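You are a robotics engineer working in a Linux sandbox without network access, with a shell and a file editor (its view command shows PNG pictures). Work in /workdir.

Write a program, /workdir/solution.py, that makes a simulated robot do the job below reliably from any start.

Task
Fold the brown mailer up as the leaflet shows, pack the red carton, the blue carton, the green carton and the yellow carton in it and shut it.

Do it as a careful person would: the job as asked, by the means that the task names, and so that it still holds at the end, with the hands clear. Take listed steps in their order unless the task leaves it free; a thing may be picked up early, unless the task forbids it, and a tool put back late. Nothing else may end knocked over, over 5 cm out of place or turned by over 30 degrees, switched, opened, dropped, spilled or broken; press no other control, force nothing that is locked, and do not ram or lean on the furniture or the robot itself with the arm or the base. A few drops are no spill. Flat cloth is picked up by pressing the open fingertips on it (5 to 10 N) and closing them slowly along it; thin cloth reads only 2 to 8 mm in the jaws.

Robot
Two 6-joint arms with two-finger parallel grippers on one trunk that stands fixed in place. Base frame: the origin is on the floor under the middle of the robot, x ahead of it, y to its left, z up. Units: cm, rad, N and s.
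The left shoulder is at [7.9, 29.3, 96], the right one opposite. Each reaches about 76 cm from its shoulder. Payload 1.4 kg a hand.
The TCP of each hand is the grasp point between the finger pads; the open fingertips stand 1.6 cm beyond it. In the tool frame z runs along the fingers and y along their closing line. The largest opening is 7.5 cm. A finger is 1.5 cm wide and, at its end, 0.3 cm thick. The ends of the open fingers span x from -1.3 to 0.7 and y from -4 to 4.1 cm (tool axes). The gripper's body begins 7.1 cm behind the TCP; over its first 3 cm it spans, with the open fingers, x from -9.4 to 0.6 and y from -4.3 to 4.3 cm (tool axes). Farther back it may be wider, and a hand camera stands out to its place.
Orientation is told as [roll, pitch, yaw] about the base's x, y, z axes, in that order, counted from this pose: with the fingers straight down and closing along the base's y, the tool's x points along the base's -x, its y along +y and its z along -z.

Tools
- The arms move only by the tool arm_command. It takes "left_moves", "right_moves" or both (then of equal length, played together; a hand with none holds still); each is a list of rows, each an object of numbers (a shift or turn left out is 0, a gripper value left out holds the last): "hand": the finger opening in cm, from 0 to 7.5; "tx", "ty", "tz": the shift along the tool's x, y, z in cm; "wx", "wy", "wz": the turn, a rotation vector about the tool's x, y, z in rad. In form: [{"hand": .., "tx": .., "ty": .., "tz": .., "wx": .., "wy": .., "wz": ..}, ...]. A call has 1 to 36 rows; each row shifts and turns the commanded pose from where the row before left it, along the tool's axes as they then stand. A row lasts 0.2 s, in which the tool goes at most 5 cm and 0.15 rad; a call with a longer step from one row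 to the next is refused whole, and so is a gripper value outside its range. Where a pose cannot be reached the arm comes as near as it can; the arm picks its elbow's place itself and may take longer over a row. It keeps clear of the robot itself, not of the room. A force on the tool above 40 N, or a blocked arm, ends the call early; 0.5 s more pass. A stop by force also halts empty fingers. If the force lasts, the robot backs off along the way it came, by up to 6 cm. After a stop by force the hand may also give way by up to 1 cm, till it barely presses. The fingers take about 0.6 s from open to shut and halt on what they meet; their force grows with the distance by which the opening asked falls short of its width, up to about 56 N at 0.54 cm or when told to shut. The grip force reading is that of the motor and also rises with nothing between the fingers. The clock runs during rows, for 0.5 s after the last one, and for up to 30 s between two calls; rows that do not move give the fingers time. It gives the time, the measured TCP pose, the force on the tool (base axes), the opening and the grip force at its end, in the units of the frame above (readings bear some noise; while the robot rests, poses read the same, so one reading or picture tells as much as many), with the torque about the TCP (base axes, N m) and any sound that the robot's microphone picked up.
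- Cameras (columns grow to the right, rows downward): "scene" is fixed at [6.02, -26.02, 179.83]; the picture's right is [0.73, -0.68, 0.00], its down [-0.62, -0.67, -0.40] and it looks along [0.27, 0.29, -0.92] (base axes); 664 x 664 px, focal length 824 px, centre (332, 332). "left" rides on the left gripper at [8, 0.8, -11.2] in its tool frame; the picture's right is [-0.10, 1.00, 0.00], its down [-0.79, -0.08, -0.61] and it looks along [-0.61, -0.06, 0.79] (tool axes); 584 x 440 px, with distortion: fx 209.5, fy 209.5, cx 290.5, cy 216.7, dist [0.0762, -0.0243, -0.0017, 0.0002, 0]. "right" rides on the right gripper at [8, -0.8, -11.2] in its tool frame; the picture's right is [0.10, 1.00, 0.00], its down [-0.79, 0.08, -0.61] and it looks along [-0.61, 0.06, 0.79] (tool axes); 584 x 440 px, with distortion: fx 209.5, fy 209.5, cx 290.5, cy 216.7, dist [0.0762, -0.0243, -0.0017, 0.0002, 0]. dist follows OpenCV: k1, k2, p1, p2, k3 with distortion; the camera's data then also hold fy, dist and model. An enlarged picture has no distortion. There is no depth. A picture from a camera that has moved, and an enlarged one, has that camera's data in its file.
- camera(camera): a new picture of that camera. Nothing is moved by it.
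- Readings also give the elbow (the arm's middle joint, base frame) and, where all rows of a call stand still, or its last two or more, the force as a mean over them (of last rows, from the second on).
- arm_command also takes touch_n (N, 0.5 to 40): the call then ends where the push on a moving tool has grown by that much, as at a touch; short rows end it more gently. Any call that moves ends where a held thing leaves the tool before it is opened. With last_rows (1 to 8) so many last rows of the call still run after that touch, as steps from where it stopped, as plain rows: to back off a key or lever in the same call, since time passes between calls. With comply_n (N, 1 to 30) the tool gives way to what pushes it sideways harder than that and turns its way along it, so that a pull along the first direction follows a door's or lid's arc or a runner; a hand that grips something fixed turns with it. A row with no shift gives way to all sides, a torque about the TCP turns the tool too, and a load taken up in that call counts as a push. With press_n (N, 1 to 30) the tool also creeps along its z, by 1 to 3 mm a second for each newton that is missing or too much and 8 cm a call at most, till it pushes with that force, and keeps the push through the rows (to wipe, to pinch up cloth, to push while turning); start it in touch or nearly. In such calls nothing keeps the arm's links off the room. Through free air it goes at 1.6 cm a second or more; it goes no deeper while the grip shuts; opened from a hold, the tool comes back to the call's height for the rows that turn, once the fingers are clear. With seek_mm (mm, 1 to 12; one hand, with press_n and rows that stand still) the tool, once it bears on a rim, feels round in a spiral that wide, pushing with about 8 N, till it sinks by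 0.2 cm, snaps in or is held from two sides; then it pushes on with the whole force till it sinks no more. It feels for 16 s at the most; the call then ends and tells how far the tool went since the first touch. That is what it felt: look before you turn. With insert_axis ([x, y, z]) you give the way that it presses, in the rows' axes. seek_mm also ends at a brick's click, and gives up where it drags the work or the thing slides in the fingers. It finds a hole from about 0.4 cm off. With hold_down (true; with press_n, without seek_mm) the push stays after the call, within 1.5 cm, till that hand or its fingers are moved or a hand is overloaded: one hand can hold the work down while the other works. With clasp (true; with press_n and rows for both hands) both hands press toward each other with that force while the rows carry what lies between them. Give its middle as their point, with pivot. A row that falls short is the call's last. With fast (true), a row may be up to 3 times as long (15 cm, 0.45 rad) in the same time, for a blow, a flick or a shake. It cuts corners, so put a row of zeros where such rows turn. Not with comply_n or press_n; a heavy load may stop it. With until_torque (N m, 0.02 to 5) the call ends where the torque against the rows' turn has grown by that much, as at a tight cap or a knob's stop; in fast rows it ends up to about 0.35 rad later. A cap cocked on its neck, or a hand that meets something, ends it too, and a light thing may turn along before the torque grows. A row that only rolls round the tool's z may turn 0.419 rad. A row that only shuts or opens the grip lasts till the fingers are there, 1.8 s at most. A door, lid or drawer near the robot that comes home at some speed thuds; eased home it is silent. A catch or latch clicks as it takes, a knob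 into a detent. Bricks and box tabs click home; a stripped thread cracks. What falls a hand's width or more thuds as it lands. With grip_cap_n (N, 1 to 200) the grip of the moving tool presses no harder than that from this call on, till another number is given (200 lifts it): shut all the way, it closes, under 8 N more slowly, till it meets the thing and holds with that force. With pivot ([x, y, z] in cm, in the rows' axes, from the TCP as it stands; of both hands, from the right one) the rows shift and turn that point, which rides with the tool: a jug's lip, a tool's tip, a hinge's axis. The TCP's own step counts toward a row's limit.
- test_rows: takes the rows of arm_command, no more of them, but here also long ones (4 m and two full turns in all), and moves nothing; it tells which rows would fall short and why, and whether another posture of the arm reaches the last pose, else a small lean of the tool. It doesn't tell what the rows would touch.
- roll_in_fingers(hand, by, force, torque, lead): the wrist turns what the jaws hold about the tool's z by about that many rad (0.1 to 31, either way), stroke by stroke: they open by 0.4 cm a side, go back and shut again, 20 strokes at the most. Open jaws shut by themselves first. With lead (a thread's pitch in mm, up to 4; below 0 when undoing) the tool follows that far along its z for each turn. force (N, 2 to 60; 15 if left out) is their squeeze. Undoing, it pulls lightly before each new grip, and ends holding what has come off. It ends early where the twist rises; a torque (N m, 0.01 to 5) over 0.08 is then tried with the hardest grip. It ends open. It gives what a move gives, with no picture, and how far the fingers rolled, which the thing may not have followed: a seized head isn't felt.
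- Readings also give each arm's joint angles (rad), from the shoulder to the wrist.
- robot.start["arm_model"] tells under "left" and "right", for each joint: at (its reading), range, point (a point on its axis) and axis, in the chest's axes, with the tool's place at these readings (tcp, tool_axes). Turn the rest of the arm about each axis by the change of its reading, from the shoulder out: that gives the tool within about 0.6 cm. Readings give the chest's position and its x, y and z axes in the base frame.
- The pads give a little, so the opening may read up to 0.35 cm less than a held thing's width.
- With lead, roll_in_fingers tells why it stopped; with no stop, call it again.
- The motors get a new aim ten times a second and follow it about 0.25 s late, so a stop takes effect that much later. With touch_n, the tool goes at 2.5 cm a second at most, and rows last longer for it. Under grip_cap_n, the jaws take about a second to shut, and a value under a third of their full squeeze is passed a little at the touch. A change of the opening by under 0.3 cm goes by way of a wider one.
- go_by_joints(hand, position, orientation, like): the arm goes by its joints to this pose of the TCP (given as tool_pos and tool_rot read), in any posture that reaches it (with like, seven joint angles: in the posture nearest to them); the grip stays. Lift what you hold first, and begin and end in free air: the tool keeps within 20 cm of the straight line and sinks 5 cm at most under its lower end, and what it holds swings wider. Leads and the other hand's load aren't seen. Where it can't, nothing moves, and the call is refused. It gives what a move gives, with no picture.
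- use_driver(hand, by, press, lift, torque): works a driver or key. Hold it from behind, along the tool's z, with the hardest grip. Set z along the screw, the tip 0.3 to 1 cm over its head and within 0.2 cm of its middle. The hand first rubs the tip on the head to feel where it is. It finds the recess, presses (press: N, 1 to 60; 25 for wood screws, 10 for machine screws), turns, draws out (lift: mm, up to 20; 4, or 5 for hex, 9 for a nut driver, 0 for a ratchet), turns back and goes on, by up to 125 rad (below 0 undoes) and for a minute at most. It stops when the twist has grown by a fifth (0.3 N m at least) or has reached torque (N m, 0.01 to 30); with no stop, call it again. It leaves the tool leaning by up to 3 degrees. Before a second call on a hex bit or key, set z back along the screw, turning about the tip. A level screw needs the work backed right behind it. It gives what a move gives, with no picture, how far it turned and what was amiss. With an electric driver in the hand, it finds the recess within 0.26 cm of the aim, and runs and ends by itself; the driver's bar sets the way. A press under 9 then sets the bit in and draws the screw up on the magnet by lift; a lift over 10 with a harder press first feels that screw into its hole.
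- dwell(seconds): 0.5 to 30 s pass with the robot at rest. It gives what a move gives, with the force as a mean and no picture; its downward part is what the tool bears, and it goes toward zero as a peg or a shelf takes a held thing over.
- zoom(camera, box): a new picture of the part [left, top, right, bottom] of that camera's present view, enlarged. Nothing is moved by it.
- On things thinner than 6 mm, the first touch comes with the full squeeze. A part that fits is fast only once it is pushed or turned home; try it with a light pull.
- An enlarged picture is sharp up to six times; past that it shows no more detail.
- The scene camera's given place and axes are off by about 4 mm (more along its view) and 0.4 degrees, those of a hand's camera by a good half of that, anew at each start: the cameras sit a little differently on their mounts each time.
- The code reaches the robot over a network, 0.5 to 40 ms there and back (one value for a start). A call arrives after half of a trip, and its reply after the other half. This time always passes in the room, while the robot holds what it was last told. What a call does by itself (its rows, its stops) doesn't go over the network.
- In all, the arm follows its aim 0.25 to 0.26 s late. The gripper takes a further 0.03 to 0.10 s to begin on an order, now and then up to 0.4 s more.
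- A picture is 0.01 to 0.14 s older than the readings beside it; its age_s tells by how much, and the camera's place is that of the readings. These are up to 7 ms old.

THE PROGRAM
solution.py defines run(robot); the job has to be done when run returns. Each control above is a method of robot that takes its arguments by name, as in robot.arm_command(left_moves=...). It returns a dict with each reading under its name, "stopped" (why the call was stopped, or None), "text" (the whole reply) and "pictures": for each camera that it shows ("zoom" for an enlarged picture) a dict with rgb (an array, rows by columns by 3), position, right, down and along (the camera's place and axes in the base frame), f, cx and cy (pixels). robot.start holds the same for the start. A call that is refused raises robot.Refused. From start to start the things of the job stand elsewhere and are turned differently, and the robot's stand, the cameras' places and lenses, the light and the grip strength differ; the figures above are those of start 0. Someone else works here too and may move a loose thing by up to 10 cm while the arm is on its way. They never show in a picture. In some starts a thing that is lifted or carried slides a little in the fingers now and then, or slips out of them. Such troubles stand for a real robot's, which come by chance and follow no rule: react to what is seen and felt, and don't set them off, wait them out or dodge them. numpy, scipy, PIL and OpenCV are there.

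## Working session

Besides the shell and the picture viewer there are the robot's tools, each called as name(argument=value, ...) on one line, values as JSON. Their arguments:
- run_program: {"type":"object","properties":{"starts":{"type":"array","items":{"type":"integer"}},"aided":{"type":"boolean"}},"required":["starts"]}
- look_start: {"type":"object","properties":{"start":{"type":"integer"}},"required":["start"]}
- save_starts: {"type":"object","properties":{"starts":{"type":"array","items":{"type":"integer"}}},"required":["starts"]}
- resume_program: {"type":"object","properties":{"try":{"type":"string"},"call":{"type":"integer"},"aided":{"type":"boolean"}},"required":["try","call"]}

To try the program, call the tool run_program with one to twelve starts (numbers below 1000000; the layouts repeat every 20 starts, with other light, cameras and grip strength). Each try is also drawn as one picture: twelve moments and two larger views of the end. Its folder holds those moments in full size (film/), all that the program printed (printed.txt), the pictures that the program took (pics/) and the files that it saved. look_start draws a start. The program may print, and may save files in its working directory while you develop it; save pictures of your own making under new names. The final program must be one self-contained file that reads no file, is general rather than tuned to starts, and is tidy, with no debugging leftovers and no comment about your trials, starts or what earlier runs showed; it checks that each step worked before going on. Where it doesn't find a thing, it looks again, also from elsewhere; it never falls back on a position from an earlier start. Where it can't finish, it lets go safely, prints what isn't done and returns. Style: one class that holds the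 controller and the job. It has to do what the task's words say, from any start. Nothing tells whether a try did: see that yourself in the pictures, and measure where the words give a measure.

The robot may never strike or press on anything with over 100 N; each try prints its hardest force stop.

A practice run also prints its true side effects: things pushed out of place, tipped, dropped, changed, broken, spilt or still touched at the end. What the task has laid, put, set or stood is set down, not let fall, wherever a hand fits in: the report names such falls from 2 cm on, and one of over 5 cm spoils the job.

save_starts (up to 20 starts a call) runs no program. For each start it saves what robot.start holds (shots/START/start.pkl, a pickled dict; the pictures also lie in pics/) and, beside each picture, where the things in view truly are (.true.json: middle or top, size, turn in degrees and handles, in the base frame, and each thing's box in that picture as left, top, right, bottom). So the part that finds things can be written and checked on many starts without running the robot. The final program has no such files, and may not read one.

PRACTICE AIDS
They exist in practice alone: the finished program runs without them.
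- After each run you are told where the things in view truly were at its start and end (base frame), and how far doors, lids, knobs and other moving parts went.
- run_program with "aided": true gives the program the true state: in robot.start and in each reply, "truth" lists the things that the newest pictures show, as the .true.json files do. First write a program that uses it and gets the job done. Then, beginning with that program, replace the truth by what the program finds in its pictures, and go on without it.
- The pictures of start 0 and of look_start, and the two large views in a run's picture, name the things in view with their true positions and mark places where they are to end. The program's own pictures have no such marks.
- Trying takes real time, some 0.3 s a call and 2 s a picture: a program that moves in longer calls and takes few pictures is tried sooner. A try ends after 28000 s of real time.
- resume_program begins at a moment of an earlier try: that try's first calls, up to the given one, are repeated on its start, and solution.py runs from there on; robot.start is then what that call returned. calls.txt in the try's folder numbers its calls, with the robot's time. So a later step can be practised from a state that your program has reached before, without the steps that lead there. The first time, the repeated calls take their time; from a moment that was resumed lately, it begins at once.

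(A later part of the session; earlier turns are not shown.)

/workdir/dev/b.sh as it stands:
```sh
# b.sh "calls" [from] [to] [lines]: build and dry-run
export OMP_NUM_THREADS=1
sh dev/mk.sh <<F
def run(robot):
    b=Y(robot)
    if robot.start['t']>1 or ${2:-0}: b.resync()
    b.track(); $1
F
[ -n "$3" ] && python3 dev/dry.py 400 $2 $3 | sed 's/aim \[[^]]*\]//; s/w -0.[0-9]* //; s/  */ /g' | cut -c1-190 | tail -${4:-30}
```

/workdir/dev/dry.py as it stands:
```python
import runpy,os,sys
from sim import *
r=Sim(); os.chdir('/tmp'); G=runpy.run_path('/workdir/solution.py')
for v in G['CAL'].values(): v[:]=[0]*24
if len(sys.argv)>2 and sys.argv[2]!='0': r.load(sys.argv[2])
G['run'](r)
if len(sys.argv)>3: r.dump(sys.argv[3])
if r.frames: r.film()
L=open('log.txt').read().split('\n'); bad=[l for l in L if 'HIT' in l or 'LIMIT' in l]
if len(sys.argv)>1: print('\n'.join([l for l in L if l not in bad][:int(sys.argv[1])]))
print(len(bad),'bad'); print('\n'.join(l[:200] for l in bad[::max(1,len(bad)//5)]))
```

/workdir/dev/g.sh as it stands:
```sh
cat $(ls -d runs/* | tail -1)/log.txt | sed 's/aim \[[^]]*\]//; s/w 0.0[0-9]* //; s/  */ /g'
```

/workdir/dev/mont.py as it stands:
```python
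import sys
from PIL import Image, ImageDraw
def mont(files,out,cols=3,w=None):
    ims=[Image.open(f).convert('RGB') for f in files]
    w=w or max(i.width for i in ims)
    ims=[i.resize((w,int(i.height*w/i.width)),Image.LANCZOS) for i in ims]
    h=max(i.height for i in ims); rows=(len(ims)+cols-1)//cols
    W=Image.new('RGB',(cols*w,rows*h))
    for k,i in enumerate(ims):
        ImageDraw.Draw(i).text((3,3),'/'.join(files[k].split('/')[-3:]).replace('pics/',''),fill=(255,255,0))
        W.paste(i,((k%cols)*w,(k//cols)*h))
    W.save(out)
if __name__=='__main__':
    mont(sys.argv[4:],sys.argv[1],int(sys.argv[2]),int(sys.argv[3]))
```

```bash
cd /workdir/dev; cat lib0.py kin.py arm0.py cal14.py exp0.py exp1.py
```

```text
import pickle, time, numpy as np, cv2
from scipy.spatial.transform import Rotation as Rot
R0=np.diag([-1.,1,-1])
def rpy(r): return Rot.from_euler('xyz',r).as_matrix()@R0
def rv(v): return Rot.from_rotvec(v).as_matrix()
def logr(R): return Rot.from_matrix(R).as_rotvec()
class Bot:
    def __init__(s,robot):
        s.r=robot; s.last=robot.start; s.log=open('log.txt','w'); s.rec=[]
        s.cmd={h:s.meas(h) for h in ('left','right')}
    def say(s,*a):
        print(*a,file=s.log,flush=True)
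    def meas(s,h): return np.array(s.last[h+'_tool_pos'],float),rpy(s.last[h+'_tool_rot'])
    def rows(s,h,p,R,step=4.,n=None):
        p0,Ra=s.cmd[h]; w=logr(Ra.T@R)
        n=n or int(max(1,np.ceil(np.linalg.norm(p-p0)/step),np.ceil(np.linalg.norm(w)/.14)))
        out=[]
        for k in range(n):
            t=(Ra@rv(w*k/n)).T@(p-p0)/n
            out.append(dict(zip(('tx','ty','tz','wx','wy','wz'),map(float,[*t,*(w/n)]))))
        s.cmd[h]=(np.array(p,float),R)
        return out
    def go(s,h,p,R=None,hand=None,step=4.,**kw):
        R=s.cmd[h][1] if R is None else R
        rows=s.rows(h,np.array(p,float),R,step)
        if hand is not None: rows[0]['hand']=hand
        for k in range(0,len(rows),36):
            s.last=s.r.arm_command(**{h+'_moves':rows[k:k+36]},**kw)
        s.note(h)
    def note(s,h):
        m=s.meas(h); c=s.cmd[h]; L=s.last
        s.say('t',L['t'],h,'cmd',c[0].round(2),'err',(m[0]-c[0]).round(2),np.degrees(logr(m[1]@c[1].T)).round(1),'F',L[h+'_contact_force'],'w',L[h+'_gripper_width'],L['stopped'],list(L.get('pictures',{})))
    def keep(s,r,tag=''):
        s.rec.append((tag,{k:v for k,v in s.last.items() if k!='pictures'},r)); return r
    def zoom(s,P,rad,tag=''):
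        c=s.r.start['pictures']['scene']; d=np.array(P)-c['position']; z=d@c['along']
        x=d@c['right']/z*c['f']+c['cx']; y=d@c['down']/z*c['f']+c['cy']; q=min(331,rad/z*c['f'])
        x=np.clip(x,q,664-q); y=np.clip(y,q,664-q)
        return s.keep(s.r.zoom(camera='scene',box=[int(x-q),int(y-q),int(x+q),int(y+q)]),tag)
    def save(s): pickle.dump(s.rec,open('rec.pkl','wb'))
class Chain:
    def __init__(s,m,chest=(0,0,96.)):
        k=[0,1,3,4,5,6]
        s.q0=np.array(m['at'])[k]; s.lim=np.array(m['range'])[k]
        s.pt=np.array(m['point'])[k]+chest; a=np.array(m['axis'])[k]; s.ax=a/np.linalg.norm(a,axis=1)[:,None]
        s.p=np.array(m['tcp'])+chest; s.R=Rot.from_matrix(np.array(m['tool_axes']).T).as_matrix()
    def fk(s,q,full=False):
        R=np.eye(3); t=np.zeros(3); P=[];A=[]; Q=Rot.from_rotvec(s.ax*(q-s.q0)[:,None]).as_matrix()
        for i in range(6):
            P.append(R@s.pt[i]+t); A.append(R@s.ax[i])
            t=t+R@(s.pt[i]-Q[i]@s.pt[i]); R=R@Q[i]
        if full: return R@s.p+t,R@s.R,np.array(P),np.array(A)
        return R@s.p+t,R@s.R
    def ik(s,p,R,q=None):
        q=(s.q0 if q is None else q).copy()
        for _ in range(60):
            a,B,P,A=s.fk(q,True); e=np.r_[p-a,20*logr(R@B.T)]
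            if np.abs(e).max()<1e-3: break
            J=np.r_[np.cross(A,a-P).T,20*A.T]; d=np.linalg.solve(J.T@J+.1*np.eye(6),J.T@e)
            q+=d*min(1,.4/np.abs(d).max())
        return q,(np.minimum(q-s.lim[:,0],s.lim[:,1]-q).min() if np.abs(e).max()<.01 else -9)
def grav(p,R,P,A):
    ms=[(1,1.47,(P[1]+P[2])/2),(2,.98,(P[2]+P[3])/2),(3,.47,P[4]),(4,.4,P[5]),(5,.7,p+R@[-4.4,0,-9])]
    return np.array([sum(m*.0981*((c-P[j])[0]*A[j][1]-(c-P[j])[1]*A[j][0]) for k,m,c in ms if k>=j) for j in range(6)])
C0=np.array([35,0,74.])
def truepose(ch,x,q):
    dq=x[:6]+x[12:18]*grav(*ch.fk(q,True)); p,R=ch.fk(q+np.radians(dq)); Rb=rv(np.radians(x[21:24]))
    return Rb@(p-C0)+C0+x[18:21],Rb@R
def readpose(ch,x,p,R,q):
    Rb=rv(np.radians(x[21:24])); q,_=ch.ik(Rb.T@(p-C0-x[18:21])+C0,Rb.T@R,q)
    q=q-np.radians(x[:6]+x[12:18]*grav(*ch.fk(q-np.radians(x[:6]),True)))
    return *ch.fk(q),q,(np.minimum(q-ch.lim[:,0],ch.lim[:,1]-q).min() if _>-9 else -9)
AM= {'left': {'at': [-0.63303, 0.42743, 0.0, 1.41721, 1.2891, 1.57848, -0.62169], 'range': [[-2.58309, 3.01942], [-1.53589, 2.05949], [0.0, 0.0], [0.03491, 3.05433], [-1.53589, 1.53589], [0.03491, 3.10669], [-2.05949, 2.05949]], 'point': [[6.0, 30.0, -4.09], [7.61, 31.18, 0.0], [7.61, 31.18, 0.0], [16.44, 37.65, 24.03], [36.76, 52.57, 23.18], [39.99, 54.94, 15.81], [36.81, 52.64, 12.25]], 'axis': [[0.0, 0.0, -1.0], [-0.5916, 0.8063, 0.0], [0.0, 0.0, 0.0], [-0.5916, 0.8063, 0.0], [-0.5916, 0.8063, 0.0], [0.8062, 0.5916, 0.0078], [-0.0017, -0.0108, 0.9999]], 'slides': [False, False, False, False, False, False, False], 'tcp': [32.44, 52.73, -0.86], 'tool_axes': [[-0.9999, -0.0114, -0.0018], [-0.0114, 0.9999, 0.0108], [0.0017, 0.0108, -0.9999]]}, 'right': {'at': [-0.57037, 0.08168, 0.0, 1.71618, 1.35176, 1.57935, -0.56077], 'range':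 [[-2.58309, 3.01942], [-1.53589, 2.05949], [0.0, 0.0], [0.03491, 3.05433], [-1.53589, 1.53589], [0.03491, 3.10669], [-2.05949, 2.05949]], 'point': [[6.0, -30.0, -4.09], [7.68, -31.08, 0.0], [7.68, -31.08, 0.0], [9.5, -32.24, 26.31], [30.73, -45.86, 26.64], [34.0, -47.96, 19.21], [30.63, -45.84, 15.71]], 'axis': [[0.0, 0.0, 1.0], [0.5399, 0.8417, 0.0], [0.0, 0.0, 0.0], [0.5399, 0.8417, 0.0], [0.5399, 0.8417, 0.0], [-0.8417, 0.5399, 0.008], [-0.0114, -0.0028, -0.9999]], 'slides': [False, False, False, False, False, False, False], 'tcp': [26.09, -45.83, 2.67], 'tool_axes': [[-0.9999, 0.0096, 0.0113], [0.0095, 1.0, -0.003], [-0.0114, -0.0028, -0.9999]]}}
# [0.085 0.07  0.049 0.055 0.049 0.092]
# [0.09  0.077 0.047 0.055 0.045 0.071]
CAL= {'left': [-0.086, 0.201, 1.096, -0.527, 0.523, -2.629, 0.247, -0.142, -0.201, 0.086, 0.132, 0.057, 0.0, 0.019, -0.102, 0.508, 0.41, 0.0, 0.254, -0.112, 0.218, 0.409, -0.759, -0.071], 'right': [0.544, -0.608, 0.136, -0.954, 1.773, 2.511, -0.212, -0.116, 0.225, 0.039, 0.187, 0.062, 0.0, 0.048, 0.028, 0.582, 0.011, -0.001, 0.036, -0.188, -0.28, -0.766, -0.225, 0.16]}
np.set_printoptions(suppress=True,linewidth=200,precision=2)
L_,R_='left','right'
def ori(yaw,lu=0,lv=0):
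    "yaw deg; fingers point toward +u by lu deg, toward +v by lv deg"
    return rv(np.radians([lv,-lu,0]))@rv([0,0,np.radians(yaw)])@R0
SH={'front wall':'F','back wall':'B','lid':'Lid','tuck flap':'T'}
for s_ in ('left','right'):
    for a_,b_ in (('front ear','fe'),('back ear','be'),('outer wall','o'),('wall top','t'),('inner wall','i'),('lid wing','w')): SH[s_+' '+a_]=s_[0].upper()+b_
class X(Bot):
    def __init__(s,robot):
        super().__init__(robot); s.ch={h:Chain(AM[h]) for h in (L_,R_)}; s.x={h:np.array(CAL[h]) for h in CAL}
        s.c=np.array([33.47,.27,74.]); s.B=rv([0,0,np.radians(7.05)]); s.q={h:s.qr(h) for h in s.ch}; s.aim={h:s.tip(h) for h in s.ch}
    def qr(s,h): return s.ch[h].ik(*s.meas(h),np.array(s.last[h+'_joint angles'])[[0,1,3,4,5,6]])[0]
    def tip(s,h):
        p,R=truepose(s.ch[h],s.x[h],s.qr(h)); return s.B.T@(p+R[:,2]*1.6-s.c),s.B.T@R
    def path(s,h,way,step):
        out=[]; p0,Ra=s.aim[h]
        for w in way:
            p=np.array(w[0],float); R=w[1] if len(w)>1 and w[1] is not None else Ra; g=w[2] if len(w)>2 else None; r=logr(R@Ra.T)
            n=int(max(1,np.ceil(np.linalg.norm(p-p0)/step),np.ceil(np.linalg.norm(r)/min(.12,step*.12))))
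            for k in range(1,n+1): out.append((p0+(p-p0)*k/n,rv(r*k/n)@Ra,g))
            p0,Ra=p,R
        s.aim[h]=(p0,Ra); rows=[]
        for p,R,g in out:
            R=s.B@R; a,A,s.q[h],mg=readpose(s.ch[h],s.x[h],s.B@p+s.c-R[:,2]*1.6,R,s.q[h])
            if mg<.02: s.say('LIMIT',h,p,s.q[h])
            rr=s.rows(h,a,A,4.9)
            if g is not None: rr[0]['hand']=float(g)
            rows+=rr
        return rows
    def mv(s,h,*way,step=3.,tag='',**kw):
        rows=s.path(h,way,step)
        for k in range(0,len(rows),36): s.last=s.r.arm_command(**{h+'_moves':rows[k:k+36]},**kw)
        s.rep(h,tag)
        if s.last['stopped'] or 'out of reach' in s.last['text']:
            for k in (L_,R_):
                if k==h or s.last['stopped']: s.cmd[k]=s.meas(k); s.aim[k]=s.tip(k); s.q[k]=s.qr(k)
    def rep(s,h,tag=''):
        L=s.last; s.say(tag,L['t'],h[0],'aim',s.aim[h][0],'at',s.tip(h)[0],'F',(s.B.T@L[h+'_contact_force']).round(1),'w',L[h+'_gripper_width'],L['stopped'] or '',[l for l in L['text'].split('\n') if 'sound' in l or 'short' in l or 'hear' in l] or '',s.tr(L))
    def tr(s,L):
        o=''
        for t in L.get('truth',[]):
            if t['name']=='brown mailer': o+='box%s %d/%d'%((s.B.T@(t['centre']-s.c)).round(1),t['yaw']+83,t['tilt'])
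            if 'now' in t and abs(t['now'])>.4: o+=' %s=%d'%(SH[t['name'][13:]],t['now'])
        return o
    def shot(s,p=(3,0,3),rad=22): s.say('   pic',s.tr(s.zoom(s.B@p+s.c,rad)))
    def hcam(s,h): s.say('   pic',s.tr(s.keep(s.r.camera(camera=h),h)))
def arc(h0,out,r,a):
    a=np.radians(a); return np.array(h0,float)+r*np.cos(a)*np.array(out)+[0,0,r*np.sin(a)]
KPJ=np.array([250,380,250,12,10,10.])
class Y(X):
    "waypoints (p,R,grip,force)"
    def __init__(s,robot):
        super().__init__(robot); s.F={h:np.zeros(3) for h in s.ch}
    def path(s,h,way,step):
        out=[]; p0,Ra=s.aim[h]; F0=s.F[h]
        for w in way:
            w=list(w)+[None]*4
            p=p0 if w[0] is None else np.array(w[0],float); R=Ra if w[1] is None else w[1]; g=w[2]; F=F0 if w[3] is None else np.array(w[3],float)*np.ones(3); r=logr(R@Ra.T)
            n=int(max(1,np.ceil(np.linalg.norm(p-p0)/step),np.ceil(np.linalg.norm(r)/min(.12,step*.12)),np.ceil(np.linalg.norm(F-F0)/4)))
            for k in range(1,n+1): out.append((p0+(p-p0)*k/n,rv(r*k/n)@Ra,g,F0+(F-F0)*k/n))
            p0,Ra,F0=p,R,F
        s.aim[h]=(p0,Ra); s.F[h]=F0; rows=[]
        for p,R,g,F in out:
            R=s.B@R; a,A,s.q[h],mg=readpose(s.ch[h],s.x[h],s.B@p+s.c-R[:,2]*1.6,R,s.q[h])
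            if mg<.02: s.say('LIMIT',h,p,s.q[h])
            _,_,P,Ax=s.ch[h].fk(s.q[h],True); a,A=s.ch[h].fk(s.q[h]+np.cross(Ax,a+A[:,2]*1.6-P)@(s.B@F)/100/KPJ)
            rr=s.rows(h,a,A,4.9)
            if g is not None: rr[0]['hand']=float(g)
            rows+=rr
        return rows
    def mv(s,h,*way,step=3.,tag=None,still=0,**kw):
        rows=s.path(h,way,step)+[dict(tx=0.)]*still
        for k in range(0,len(rows),36): s.last=s.r.arm_command(**{h+'_moves':rows[k:k+36]},**kw)
        if tag is not None or s.last['stopped'] or 'HIT' in s.last['text'] or 'out of reach' in s.last['text']: s.rep(h,tag)
        if s.last['stopped'] or 'out of reach' in s.last['text']:
            for k in (L_,R_):
                if k==h or s.last['stopped']: s.cmd[k]=s.meas(k); s.aim[k]=s.tip(k); s.q[k]=s.qr(k); s.F[k]=np.zeros(3)
    def stiff(s,h):
        a,A,P,Ax=s.ch[h].fk(s.q[h],True); J=s.B.T@np.cross(Ax,a+A[:,2]*1.6-P).T; return np.linalg.inv((J/KPJ)@J.T/100+np.eye(3)*.02)
    def push(s,h,*way,fmax=15,step=1.,tag=None,gain=.85):
        for w in way:
            s.mv(h,w,step=step); F=s.F[h]+gain*s.stiff(h)@(s.aim[h][0]-s.tip(h)[0]); s.F[h]=F*min(1,fmax/np.linalg.norm(F))
        if tag: s.rep(h,tag)
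    def both(s,W,step=3.,tag=None,still=0):
        rows={h:s.path(h,W[h],step) for h in W}; n=max(map(len,rows.values()))+still
        for k in range(0,n,36): s.last=s.r.arm_command(**{h+'_moves':(rows[h]+[dict(tx=0.)]*n)[:n][k:k+36] for h in W})
        if tag is not None or s.last['stopped'] or 'HIT' in s.last['text'] or 'out of reach' in s.last['text']: s.rep(list(W)[0],tag)
    def resync(s):
        for h in (L_,R_):
            p,R=s.meas(h); s.last=s.r.go_by_joints(hand=h,position=[float(x) for x in p+[0,0,.3]],orientation=s.last[h+'_tool_rot']); s.cmd[h]=(p+[0,0,.3],R); s.aim[h]=s.tip(h)
    def ang(s,n):
        for t in s.last.get('truth',[]):
            if 'now' in t and SH[t['name'][13:]]==n: return round(float(t['now']),1)
    def force(s,h): return (s.B.T@s.last[h+'_contact_force']).round(1)
    def setframe(s,c,yaw):
        c=np.r_[c[:2],74.]; B=rv([0,0,np.radians(yaw)])
        for h in s.ch: s.aim[h]=(B.T@(s.B@s.aim[h][0]+s.c-c),B.T@s.B@s.aim[h][1]); s.F[h]=B.T@s.B@s.F[h]
        s.c,s.B=c,B
    def track(s):
        for t in s.last.get('truth',[]):
            if t['name']=='brown mailer': s.setframe(t['centre'],t['yaw']+90)
    def tr(s,L):
        o=''
        for t in L.get('truth',[]):
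            if t['name']=='brown mailer': o+='box%s %d/%d'%(np.round(t['centre'],1)-[0,0,74],t['yaw']+90,t['tilt'])
            if t['name']=='brown mailer lid' and 'pivot' in t: d=s.B.T@(t['pivot']-s.c); o+=' B~%d'%np.degrees(np.arctan2(d[2]-.15,d[0]-5.15))
            if 'now' in t and abs(t['now'])>1.5: o+=' %s=%d'%(SH[t['name'][13:]],t['now'])
        return o
def about(H,w,p,R):
    Q=rv(np.radians(w)); return (Q@(np.array(p)-H)+H,Q@R)
def pad(p,O,g,s=1):
    "tip pose that puts the pad of finger s at p"
    return (np.array(p,float)-s*O[:,1]*g/2,O,g)
```

```bash
cd /workdir/dev; cat st1.py st2.py st3.py st4.py st5.py
```

```text
def other(h): return R_ if h==L_ else L_
def sg(h): return 1 if h==L_ else -1
def Fo(F): return (None,None,None,F)
def hold(b,h,p,O,F=22):
    p=np.array([*p,.3]); b.mv(h,(p+[0,0,9]-6*O[:,2],O,0),(p+[0,0,1.7],)); b.mv(h,(p,),Fo([0,0,-F]),step=.5,tag='hold')
def away(b,h):
    p,O=b.aim[h]; b.mv(h,(p+[0,0,1],None,None,0),(p+[0,0,8]-5*O[:,2],),([-5,32*sg(h),18],ori(0)))
def pry(b,h,u,v0,L,pre,top=42):
    o=other(h); s=sg(h); O=ori(0,0,0); P=lambda r,a,z=0:arc([u,s*(v0+.25),z],[0,s,0],r,a)
    b.mv(h,(P(L+.7,0,6),O,0),(P(L+.7,0,1),))
    b.mv(h,(P(L+.45,0),),Fo([0,0,-4.5]),step=.4)
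    b.both({h:[(P(L,0),None,None,[0,-min(pre,8.5)*s,-4.5])],o:[Fo([0,pre*.35*s,-24])]},step=.4,still=2,tag='edge')
    b.mv(h,(P(L,7),None,None,[0,-pre*s,0]),*[(P(L,a),None,None,[0,-np.interp(a,[27,42],[pre,3.5])*s,0]) for a in np.linspace(15,top,5)],step=.35,tag='arc')
    b.both({h:[(P(L+1,0)+[0,0,3.7],None,None,0)],o:[Fo([0,0,-20])]},step=1,tag='release')
def stage1(b,h=L_,X=33.5,out=True):
    o=other(h); s=sg(h); n=h[0].upper()+'be'
    hold(b,o,(3.8,-5*s),ori(0,0,8*s))
    b.mv(h,([7,18*s,15],ori(0),0))
    for k in range(4):
        b.track(); pry(b,h,7.3,8.5,4.72,11 if (b.ang(n) or 0)<4 else 4)
        if b.ang(n) is None or b.ang(n)>11: break
    else: return
    b.track(); psi=15; O=rv([0,np.radians(psi),0])@ori(0,0,-30*s); u=7; G=arc([u,8.5*s,.15],[0,s,0],1.5,60)
    b.mv(h,pad([u,14.5*s,4],ori(0,0,-30*s),4,s),pad([u,13.6*s,.6],ori(0,0,-30*s),4,s))
    b.mv(h,pad([u,12*s,.6],ori(0,0,-30*s),4,s),pad(G,O,4,s),step=.8,tag='scoop')
    b.mv(h,*[pad(G,O,g,s) for g in (3,2,1,0)],still=3,tag='pinch')
    away(b,o); H=[5.15,0,.15]; top=-68
    b.mv(h,*[about(H,[0,a,0],G,O) for a in np.linspace(0,top,7)],step=.6,tag='tilt')
    b.mv(h,*[about(H,[0,a,0],G,O) for a in np.linspace(top,top*.4,4)],step=.6,tag='rest')
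    b.track(); a=b.aim[h]; b.setframe([X,4*s],0); b.mv(h,a,step=.7,tag='drag')
    if out: p,O=b.aim[h]; b.mv(h,(p,O,6),still=2); b.mv(h,(p-5*O[:,2],),step=1,tag='out')
def stage2(b,h=L_):
    o=other(h); s=sg(h); b.track()
    b.mv(h,([10,20*s,12],ori(0,0,-30*s),0))
    hold(b,o,(0,-16.5*s),ori(0,0,8*s),24)
    b.track()
    def W(r,a,F=0,lean=0,v=-3.5,psi=0):
        n=np.array([-np.sin(np.radians(a)),0,np.cos(np.radians(a))]); return (arc([5.15,v*s,.15],[1,0,0],r,a)+[.6,0,0]-.15*n,rv([0,np.radians(psi),0])@ori(0,0,-lean*s),None,n*F)
    b.mv(h,([21,12*s,9],ori(0,0,-45*s)),([21.5,10*s,3],),([21.5,5.5*s,3],),tag='under')
    b.mv(h,*[W(17,a,0,45,5.5) for a in (25,45,65,85)],W(16,88,0,25,2,4),W(11,90,0,15,psi=4),W(9,94,1,4,psi=4),step=1.5,tag='90')
    for r,a,F in ((8,100,2.5),(8,110,3),(7.5,120,3),(6,130,3),(4.9,140,8),(4.7,150,18),(4.6,160,23),(4.6,168,23)):
        b.mv(h,W(r,a,F,4),step=1,tag=str(a))
        if a in (168,): b.shot()
    b.mv(h,W(5.1,150),W(6.5,125),W(8.3,105),W(9.5,88,0,10,0),step=1.2,tag='back')
    b.mv(h,([9,5*s,11],ori(0,0,-25*s)),([8,19*s,14],ori(0))); b.shot()
def stage3(b,h=R_,X=39):
    o=other(h); s=sg(h); b.track(); away(b,h)
    d=X-b.c[0]; O=ori(90*s,35,15*s)
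    b.mv(o,([-2,-16*s,14],ori(45*s,15,10*s),0),([0,0,8],O),([3,0,3],)); b.mv(o,([4.8+d,0,3],),step=1,tag='slid'); b.track()
    a=b.ang('B') or 88; O=ori(90*s,35,15*s)
    b.mv(o,([1,0,5],),([1,0,18.5],O)); b.mv(o,(arc([5.15,0,.15],[1,0,0],18.3,a),),(arc([5.15,0,.15],[1,0,0],17.5,a-28),),step=1,tag='tilted')
    def W(a,F,lu=30,r=4.8,v=-3.5):
        n=np.array([np.sin(np.radians(a)),0,np.cos(np.radians(a))]); return (arc([-5.15,v*s,.15],[-1,0,0],r,a)-.35*n,ori(-90*s,lu,-20*s),None,rv([0,.3*(a>135),0])@n*F)
    H=np.array([-5.15,3.5*s,.15]); O=rv([0,-np.radians(35),0])@ori(-90*s,0,-20*s); G=arc(H,[-1,0,0],2.2,55); k=1 if O[0,1]<0 else -1
    b.mv(h,([-10,14*s,12],ori(-45*s,15,-20*s),5),pad(G+[-5,0,5],O,5,k),pad(G+[-2,0,0],O,5,k)); b.mv(h,pad(G,O,5,k),step=1,tag='under')
    b.mv(o,([2,-3*s,19],),([-2,-16*s,16],ori(45*s,15,10*s)),tag='leant'); b.shot()
    b.mv(h,*[pad(G,O,g,k) for g in (4,3,2,1,0)],still=3,tag='pinch')
    b.mv(h,*[about(H,[0,a,0],G,O) for a in (15,30,42)],step=.6,tag='swung')
    b.mv(h,*[about(H,[0,a,0],G,O) for a in (30,15,-3)],step=.6,tag='rest')
    b.track(); a=b.aim[h]; b.setframe([X,0],0); b.mv(h,a,step=.7,tag='drag')
    p,O=b.aim[h]; b.mv(h,(p,O,3),still=2); b.mv(h,(p-5*O[:,2],),step=1,tag='out'); b.track()
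    hold(b,o,(0,-16.5*s),ori(0,0,8*s),24)
    b.mv(h,(W(35,0,35,6.5)[0],None,0),W(35,0,35),W(55,1,35),W(80,2,20),W(110,3,10),W(125,4,10),step=.8,tag='125')
    b.mv(o,Fo([-4,0,-26]))
    for a,F in ((140,6),(150,14),(160,20),(168,20)): b.mv(h,W(a,F,10),step=1,tag=str(a))
    b.mv(h,*[W(a,0,10) for a in (150,120,90,70)],([-9,0,9],),step=1.2,tag='back'); b.shot()
def grab(b,h):
    s=sg(h); b.track(); O=ori(-90*s,0,-42*s); G=np.array([-5.15,4*s,3.6]); A=arc([-5.15,4*s,.15],[-1,0,0],3.5,b.ang('F') or 80)
    b.mv(h,([-6,14*s,14],ori(-60*s,0,-30*s),4),(A+[0,1*s,5],O),(A,)); b.mv(h,(A,O,0),(G,),still=3); b.mv(h,Fo([0,0,-13]),tag='grab')
def drop(b,h):
    s=sg(h); p,O=b.aim[h]; b.mv(h,Fo(0),(p,O,4),still=2); b.mv(h,(p+[0,1*s,5],),([-6,18*s,14],ori(-45*s,0,-30*s),0))
def ears(b,h,top=150):
    s=sg(h); b.track()
    def P(e,a,r=3.1): a=np.radians(a); return [e*(5.3-r*np.sin(a)+.5*np.cos(a)),s*(8.5+r*np.cos(a)+.5*np.sin(a)),2]
    O=ori(-90*s,0,-35*s)
    b.mv(h,([-9.5,12*s,7],O,0),([-9.5,11.5*s,2],)); b.mv(h,*[(P(-1,a),) for a in np.linspace(0,top,7)],step=1,tag='fe')
    b.mv(h,(P(-1,100),),(P(-1,50),),([-2,15*s,6],),step=1.5)
    Q=lambda a:rv([0,0,s*np.radians(np.interp(a,[20,100],[0,60]))])@ori(0,0,-45*s)
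    b.mv(h,([4,17*s,5],Q(0)),([10.5,15*s,2.5],),([10.5,11*s,2],)); b.mv(h,*[(P(1,a),Q(a)) for a in np.linspace(-30,top,8)],step=1,tag='be')
    b.mv(h,(P(1,100),),(P(1,50),Q(50)),([0,16*s,6],Q(0)),step=1.5); b.shot()
def stage4(b):
    away(b,R_); p,O=b.aim[L_]; b.mv(L_,(p+[0,0,1],None,None,0),(p+[0,0,8],))
    grab(b,L_); ears(b,R_); drop(b,L_); grab(b,R_); ears(b,L_)
def side(b,h):
    o=other(h); s=sg(h); b.track(); G,OG=b.aim[o]; u=-3
    Q=lambda lean,lu=12:rv([0,-np.radians(lu),0])@ori(0,0,-lean*s)
    b.mv(h,([u,24*s,6],Q(45,0),0)); p,R=about(G,[3*s,0,0],G,OG)
    b.mv(o,Fo(0),(p+[.3,0,2.2],R),step=1,tag='lifted')
    b.mv(h,([u,22*s,.5],),([u,18.5*s,.5],),step=1.5); b.mv(o,(G,OG),Fo([0,0,-15]),step=1,tag='down')
    def A(H,r,a,lean,F):
        n=np.array([0,-s*np.sin(np.radians(a)),np.cos(np.radians(a))]); return (arc([u,H[0]*s,H[1]],[0,s,0],r,a)-.35*n,Q(lean),None,n*F)
    b.mv(h,*[A((8.83,.15),9.5,a,l,1.5) for a,l in ((20,45),(40,45),(60,40))],step=1,tag='o60')
    b.mv(h,*[A((8.83,.15),9.5,a,l,1.5) for a,l in ((78,30),(95,25))],step=1,tag='o95'); b.shot()
    b.mv(h,A((8.83,5.65),4.2,120,30,2.5),step=.7,tag='t120')
    for a in (140,160,180,195,210,225,240,255):
        l=np.interp(a,[140,180,250],[45,25,0]); p,R,_,F=A((8.83,5.65),4.2,a,l,2.5) if a<=180 else A((8.2,5.65),3.6,a,l,2.5); g=(9.1-p[1]*s)/np.cos(np.radians(l))
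        b.mv(h,(*pad(p,R,g,-s),F*[1,0,1]),step=.7,tag='a%d'%a)
        if a in (180,225): b.shot()
    b.mv(h,([u,8.5*s,2.2],R,1.1,0),still=2,tag='1.1'); b.mv(h,(None,None,.6),still=2,tag='.6'); b.shot((0,8*s,3),10); b.mv(h,Fo([0,0,-15]),still=2,tag='down')
    b.mv(h,Fo(0),(None,None,3),still=2,tag='open'); b.mv(h,([u,8.5*s,9],),([-6,18*s,14],)); b.shot((0,8*s,3),10)
def stage5(b): side(b,L_)
```

```bash
cd /workdir; cat dev/mk.sh; sh dev/b.sh "stage1(b); stage2(b); stage3(b); stage4(b); stage5(b)"; wc solution.py
```

```text
cat dev/lib0.py dev/kin.py dev/arm0.py dev/cal14.py dev/exp0.py dev/exp1.py dev/st?.py - > solution.py
  295  1292 20143 solution.py
```

run_program(starts=[14], aided=true)

```text
start 14: the program ran to its end; ended at 235 s after 113 calls; force stops 0; side effects: mailer front is still touched; picture: runs/024_start14/film.png
truly, at the start (base frame, cm): brown mailer middle [33.5, 0.3, 74.1], turned -83.0 degrees; red carton middle [50.5, 20.3, 75.0], turned -134.0 degrees; brown mailer inside top [33.9, 0.3, 74.3], turned -83.0 degrees; blue carton middle [49.8, -21.6, 75.0], turned 89.0 degrees; green carton middle [58.0, 20.4, 75.0], turned 83.0 degrees; yellow carton middle [55.6, -16.1, 75.0], turned -110.0 degrees; brown mailer right inner wall middle [35.6, -17.3, 74.1], turned to -0.0 degrees (shut 90.0, open 0.0); brown mailer left inner wall middle [31.3, 17.8, 74.1], turned to -0.0 degrees (shut 90.0, open 0.0); brown mailer right wall top middle [35.3, -14.3, 74.1], turned to -0.0 degrees (shut 90.0, open 0.0); brown mailer right front ear middle [27.1, -11.3, 74.1], turned to -0.0 degrees (shut 90.0, open 0.0); brown mailer left wall top middle [31.7, 14.8, 74.1], turned to -0.0 degrees (shut 90.0, open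 0.0); brown mailer right outer wall middle [34.9, -11.3, 74.1], turned to -0.0 degrees (shut 90.0, open 0.0)
truly, at the end (base frame, cm): brown mailer middle [39.9, -0.9, 74.2], turned -88.0 degrees; red carton middle [50.9, 20.4, 75.0], turned -131.0 degrees; brown mailer inside top [40.3, -0.9, 74.3], turned -88.0 degrees; blue carton middle [50.5, -21.6, 75.0], turned 76.0 degrees; green carton middle [58.0, 20.4, 75.0], turned 83.0 degrees; yellow carton middle [55.6, -16.1, 75.0], turned -110.0 degrees; brown mailer right front ear middle [37.1, -10.5, 76.8], turned to 62.9 degrees (shut 90.0, open 0.0); brown mailer front wall middle [34.7, -1.1, 76.9], turned to 90.0 degrees (shut 90.0, open 0.0); brown mailer right outer wall middle [40.3, -12.5, 74.2], turned to 0.9 degrees (shut 90.0, open 0.0); brown mailer right back ear middle [44.7, -10.0, 77.4], turned to 69.7 degrees (shut 90.0, open 0.0); brown mailer right wall top middle [40.4, -15.6, 74.2], turned to -0.4 degrees (shut 90.0, open 0.0); brown mailer back wall middle [46.3, -0.6, 76.6], turned to 62.3 degrees (shut 90.0, open 0.0); brown mailer right inner wall middle [40.5, -18.6, 74.3], turned to 0.4 degrees (shut 90.0, open 0.0); brown mailer left front ear middle [36.6, 7.9, 76.8], turned to 79.1 degrees (shut 90.0, open 0.0); brown mailer left inner wall middle [39.3, 16.6, 75.3], turned to -0.9 degrees (shut 90.0, open 0.0); brown mailer right lid wing middle [50.3, -10.2, 83.5], turned to 0.2 degrees (shut 90.0, open 0.0)
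truly, parts that move: brown mailer right inner wall turns from 90 (shut) to 0 (open) degrees: -0 at the start, -0 to 0.8 on the way, 0.4 at the end; brown mailer left inner wall turns from 90 (shut) to 0 (open) degrees: -0 at the start, -0.9 to 3.7 on the way, -0.9 at the end; brown mailer right wall top turns from 90 (shut) to 0 (open) degrees: -0 at the start, -0.6 to -0 on the way, -0.4 at the end; brown mailer right front ear turns from 90 (shut) to 0 (open) degrees: -0 at the start, -19.9 to 160.4 on the way, 62.9 at the end; brown mailer left wall top turns from 90 (shut) to 0 (open) degrees: -0 at the start, -0.6 to 20.6 on the way, 20.6 at the end; brown mailer right outer wall turns from 90 (shut) to 0 (open) degrees: -0 at the start, -0.8 to 2.6 on the way, 0.9 at the end; brown mailer right back ear turns from 90 (shut) to 0 (open) degrees: 0 at the start, -34.6 to 139.3 on the way, 69.7 at the end; brown mailer back wall turns from 90 (shut) to 0 (open) degrees: -0 at the start, -2.3 to 153.4 on the way, 62.3 at the end
```

```bash
cd /workdir; sh dev/g.sh | tail -52 | cut -c1-200; python3 dev/mont.py dev/m.png 4 400 $(ls runs/024*/pics/*.png | grep -v /000_)
```

```text
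168 72.7 l at [-0.35 -2.75 1.84] F [ 5.1 0.7 33.8] box[33.1 4.1 0.1] 1/0 B=153 B~153 Lid=14 Rbe=-34
 pic box[33.1 4.1 0.1] 1/0 B=153 B~153 Lid=14 Rbe=-34
back 76.5 l at [6.08 0.29 9.51] F [ 4.1 -3.9 -0.6] box[33.1 4.1 0.2] 1/0 B~89 B=88 Rbe=-23
 pic box[33.1 4.1 0.2] 1/0 Rbe=-23 Lbe=-11 B=84
slid 88.8 l at [10.71 -0.04 3.37] F [-3.8 2.6 2.7] box[38.1 5. 0.2] -12/0 B=73 B~39 Lbe=-11 Rbe=-21
tilted 95.1 l at [16.97 0.32 12.69] F [-5.4 1.8 0.3] box[38.9 4.9 2.7] -11/26 B~45 B=71 Rbe=-18 Lbe=-7
under 100.4 r at [-4.28 -3.74 3.46] F [-0.7 -3. 1.7] w 4.99 box[39. 4.8 2.4] -11/23 B~44 B=69
leant 103.7 l at [-1.73 16.32 16.32] F [-3.8 0.7 -1.5] box[38.9 4.9 2.1] -11/20 B=69 Rbe=-13
 pic box[38.9 4.9 2.1] -11/20 B=69 Rbe=-13
pinch 105.9 r at [-5.81 -3.34 2.66] F [ 0.6 -2.2 4.6] w 0.35 box[37.8 5.1 1.4] -13/14 F=34 B=70 Rbe=-9
swung 108.6 r at [-4.08 -2.98 2.79] F [-1.2 -2.7 3.6] w 0.32 box[39.2 5.1 1.4] -14/14 F=77 B=70 Rbe=-9 B~49
rest 111.6 r at [-6.81 -3.52 1.9 ] F [0.2 0.5 1.7] w 0.26 box[36.7 5.3 1. ] -12/9 F=43 B=71 Rbe=-16
drag 114.3 r at [-5.12 -3.86 1.78] F [1.5 1.8 0.4] w 0.26 box[39.2 -0.4 0.9] -1/8 F=43 B=71 Rbe=-15
out 117.2 r at [-7.89 -4.74 5.73] F [ 1.4 2.8 -2.4] w 2.97 box[38.9 -0.5 0.8] -1/7 F=38 B=72 Rbe=-16
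hold 123.1 l at [-0. 17.04 -0.01] F [ 1.8 -0.4 20.5] box[39.4 -0.5 0.2] 1/0 F=38 Lbe=-6
125 129.1 r at [-2.21 3.62 4.63] F [-6.2 -3.2 1.5] box[39.7 -0.5 0.1] 2/0 F=118 Lbe=-6 B=72 B~65
140 130.9 r at [-1.38 3.4 3.72] F [-4.1 -1.5 3.9] box[39.7 -0.5 0.1] 2/0 F=132 Lbe=-6 B=72 B~65
150 132.1 r at [-1.11 3.22 2.98] F [-4.6 -0.6 15.6] box[39.7 -0.5 0.1] 2/0 F=140 Lfe=-4 Lbe=-6 B=72 B~65 Rfe=-4
160 133.0 r at [-1.29 2.9 2.23] F [-4.4 0.4 25. ] box[39.7 -0.5 0.1] 2/0 F=144 Lfe=-12 Lbe=-6 B=72 B~65 Rfe=-12
168 133.8 r at [-1.43 2.78 1.63] F [-3.7 -1.7 30.2] box[39.7 -0.5 0.1] 2/0 F=147 Lfe=-19 B=72 Lbe=-6 B~65 Rfe=-19
back 137.9 r at [-9.05 0.39 9.01] F [ 2.1 2.2 -0.8] box[39.7 -0.5 0.2] 2/0 Lbe=-6 Lfe=-9 F=81 Rfe=-9 B=72 B~65
 pic box[39.7 -0.5 0.2] 2/0 Lbe=-6 Lfe=-9 F=81 Rfe=-9 B=72 B~65
grab 151.9 l at [-5.51 4.43 3.5 ] F [ 0.9 -1.9 15. ] w 0.26 box[39.7 -0.7 0.2] 3/0 F=89 Lfe=-9 B=72 Lbe=-6 B~73 Rfe=-9
fe 159.6 r at [-3.53 -6.21 1.97] F [ 3.7 -0.8 -0.8] box[39.7 -0.7 0.2] 3/0 Rfe=160 F=89 Lfe=-9 Rbe=-16 B=72
be 170.9 r at [ 3.04 -5.83 2.16] F [-2.9 -1.9 1.8] box[39.7 -0.7 0.2] 3/0 Rbe=139 Rfe=81 F=89 Lfe=-9 B=67 B~67
 pic box[39.7 -0.7 0.2] 3/0 F=89 Lfe=-9 Rfe=62 Rbe=69
grab 185.4 r at [-5.35 -4.27 3.6 ] F [ 0.8 2.2 15.2] w 0.27 box[39.5 -0.4 0.2] 3/0 Rfe=62 F=89 Rbe=69 B=68 Lfe=-9 B~69
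fe 191.5 l at [-3.37 6.34 2.09] F [0.2 1.4 2.8] box[39.6 -0.4 0.2] 3/0 Lfe=156 Rfe=62 F=89 Rbe=69 Lbe=-6
be 202.8 l at [2.69 5.94 2.05] F [-4.2 2.1 2.3] box[39.6 -0.4 0.1] 2/0 Lbe=111 Rfe=62 Lfe=81 F=89 B=39 Rbe=69
 pic box[39.6 -0.4 0.2] 2/0 Rfe=62 F=89 Lfe=61 Lbe=41 Rbe=69
lifted 209.2 r at [-4.6 -4.59 5.58] F [ 0.3 1.3 -1.8] w 0.27 box[40. -0.5 1.2] 2/8 Rfe=62 F=81 Ro=1 Rbe=69 B=61
down 213.0 r at [-5.11 -4.95 3.53] F [-0.6 -5.4 20.5] w 0.27 box[39.9 -1. 0.1] 2/0 Li=3 Rfe=62 F=90 Lt=4 Lo=5 Rbe=69 Lfe=61 B=62
o60 215.8 l at [-3.12 13.43 8.5 ] F [ 0.6 0.4 -2.8] box[39.9 -1. 0.2] 2/0 Rfe=62 F=89 Lfe=61 Lt=20 Rbe=69 Lbe=41
o95 217.5 l at [-3.13 7.72 10.11] F [-3.5 1.1 0.9] box[39.9 -0.9 0.2] 2/0 Rfe=62 F=89 Lfe=61 Rbe=69 Lbe=41 B=62 Lt=20
 pic box[39.9 -0.9 0.2] 2/0 Rfe=62 F=89 Lfe=61 Rbe=69 Lbe=41 B=62 Lt=20
t120 218.5 l at [-3.23 7.14 9.59] F [-1.2 -0.8 1.2] box[39.9 -0.9 0.2] 2/0 Rfe=62 F=89 Lfe=61 Rbe=69 Lbe=41 B=62 Lt=20
a140 219.8 l at [-3. 8.34 6.5 ] F [-0.8 -0.5 1.9] w 4.62 box[39.9 -0.9 0.2] 2/0 Lfe=61 Rfe=62 F=89 Lt=20 Lbe=41 Rbe=69
a160 221.0 l at [-3.05 7.5 5.76] F [ 1. -0. -2.4] w 5.03 box[39.9 -0.9 0.2] 2/0 Lfe=69 Rfe=62 F=89 Lbe=41 Lt=20 Rbe=69
a180 222.1 l at [-3.03 7.19 5.08] F [-3.2 1.7 0.3] w 5.03 box[39.9 -0.9 0.2] 2/0 Lfe=72 Rfe=62 F=89 Lbe=41 Lt=20 Rbe=69
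 pic box[39.9 -0.9 0.2] 2/0 Lfe=72 Rfe=62 F=89 Lbe=41 Lt=20 Rbe=69
a195 223.1 l at [-3.13 7.12 4.32] F [-3.1 2.8 1.8] w 4.76 box[39.9 -0.9 0.2] 2/0 Lfe=72 Rfe=62 F=89 Lbe=41 Lt=20 Rbe=69
a210 224.1 l at [-3.05 7.11 3.74] F [-2.3 2.2 0.1] w 4.37 box[39.9 -0.9 0.2] 2/0 Lfe=74 Rfe=62 F=89 Lt=20 Lbe=41 Rbe=69
a225 225.0 l at [-3. 7.15 3.19] F [-2.8 2.6 0.8] w 3.77 box[39.9 -0.9 0.2] 2/0 Lfe=76 Rfe=62 F=89 Lt=20 Lbe=41 Rbe=69
 pic box[39.9 -0.9 0.2] 2/0 Lfe=76 Rfe=62 F=89 Lt=20 Lbe=41 Rbe=69
a240 226.0 l at [-3.09 7.44 2.8 ] F [-2.5 2.8 0.5] w 2.96 box[39.9 -0.9 0.2] 2/0 Lfe=79 Rfe=62 F=89 Lt=20 Lbe=41 Rbe=69
a255 226.7 l at [-2.97 7.76 2.55] F [-2.6 2.3 2.8] w 2.19 box[39.9 -0.9 0.2] 2/0 Lfe=79 Rfe=62 F=90 Lt=20 Lbe=41 Rbe=69
1.1 227.8 l at [-2.97 8.38 2.42] F [-0.2 -0.7 1.3] w 1.07 box[39.9 -0.9 0.2] 2/0 Lfe=80 Rfe=62 F=90 Lt=20 Lbe=41 Rbe=69
.6 229.0 l at [-2.99 8.39 2.4 ] F [-0.2 -1.1 1.7] w 0.54 box[39.9 -0.9 0.2] 2/0 Lfe=84 Rfe=62 F=90 Lt=20 Lbe=41 Rbe=69
 pic box[39.9 -0.9 0.2] 2/0 Lfe=84 Rfe=62 F=90 Lt=20 Lbe=41 Rbe=69
down 230.8 l at [-3.19 8.52 1.85] F [-0.1 -1. 2.6] w 0.56 box[39.9 -0.9 0.2] 2/0 Lfe=83 Rfe=62 F=90 Lt=20 Lbe=41 Rbe=69
open 232.9 l at [-3.15 8.44 2.13] F [-1.6 1.5 -1.5] w 2.96 box[39.9 -0.9 0.2] 2/0 Lfe=79 Rfe=62 F=90 Lt=20 Lbe=41 Rbe=69
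 pic box[39.9 -0.9 0.2] 2/0 Rfe=62 F=90 Rbe=69 B=62 Lfe=79
```

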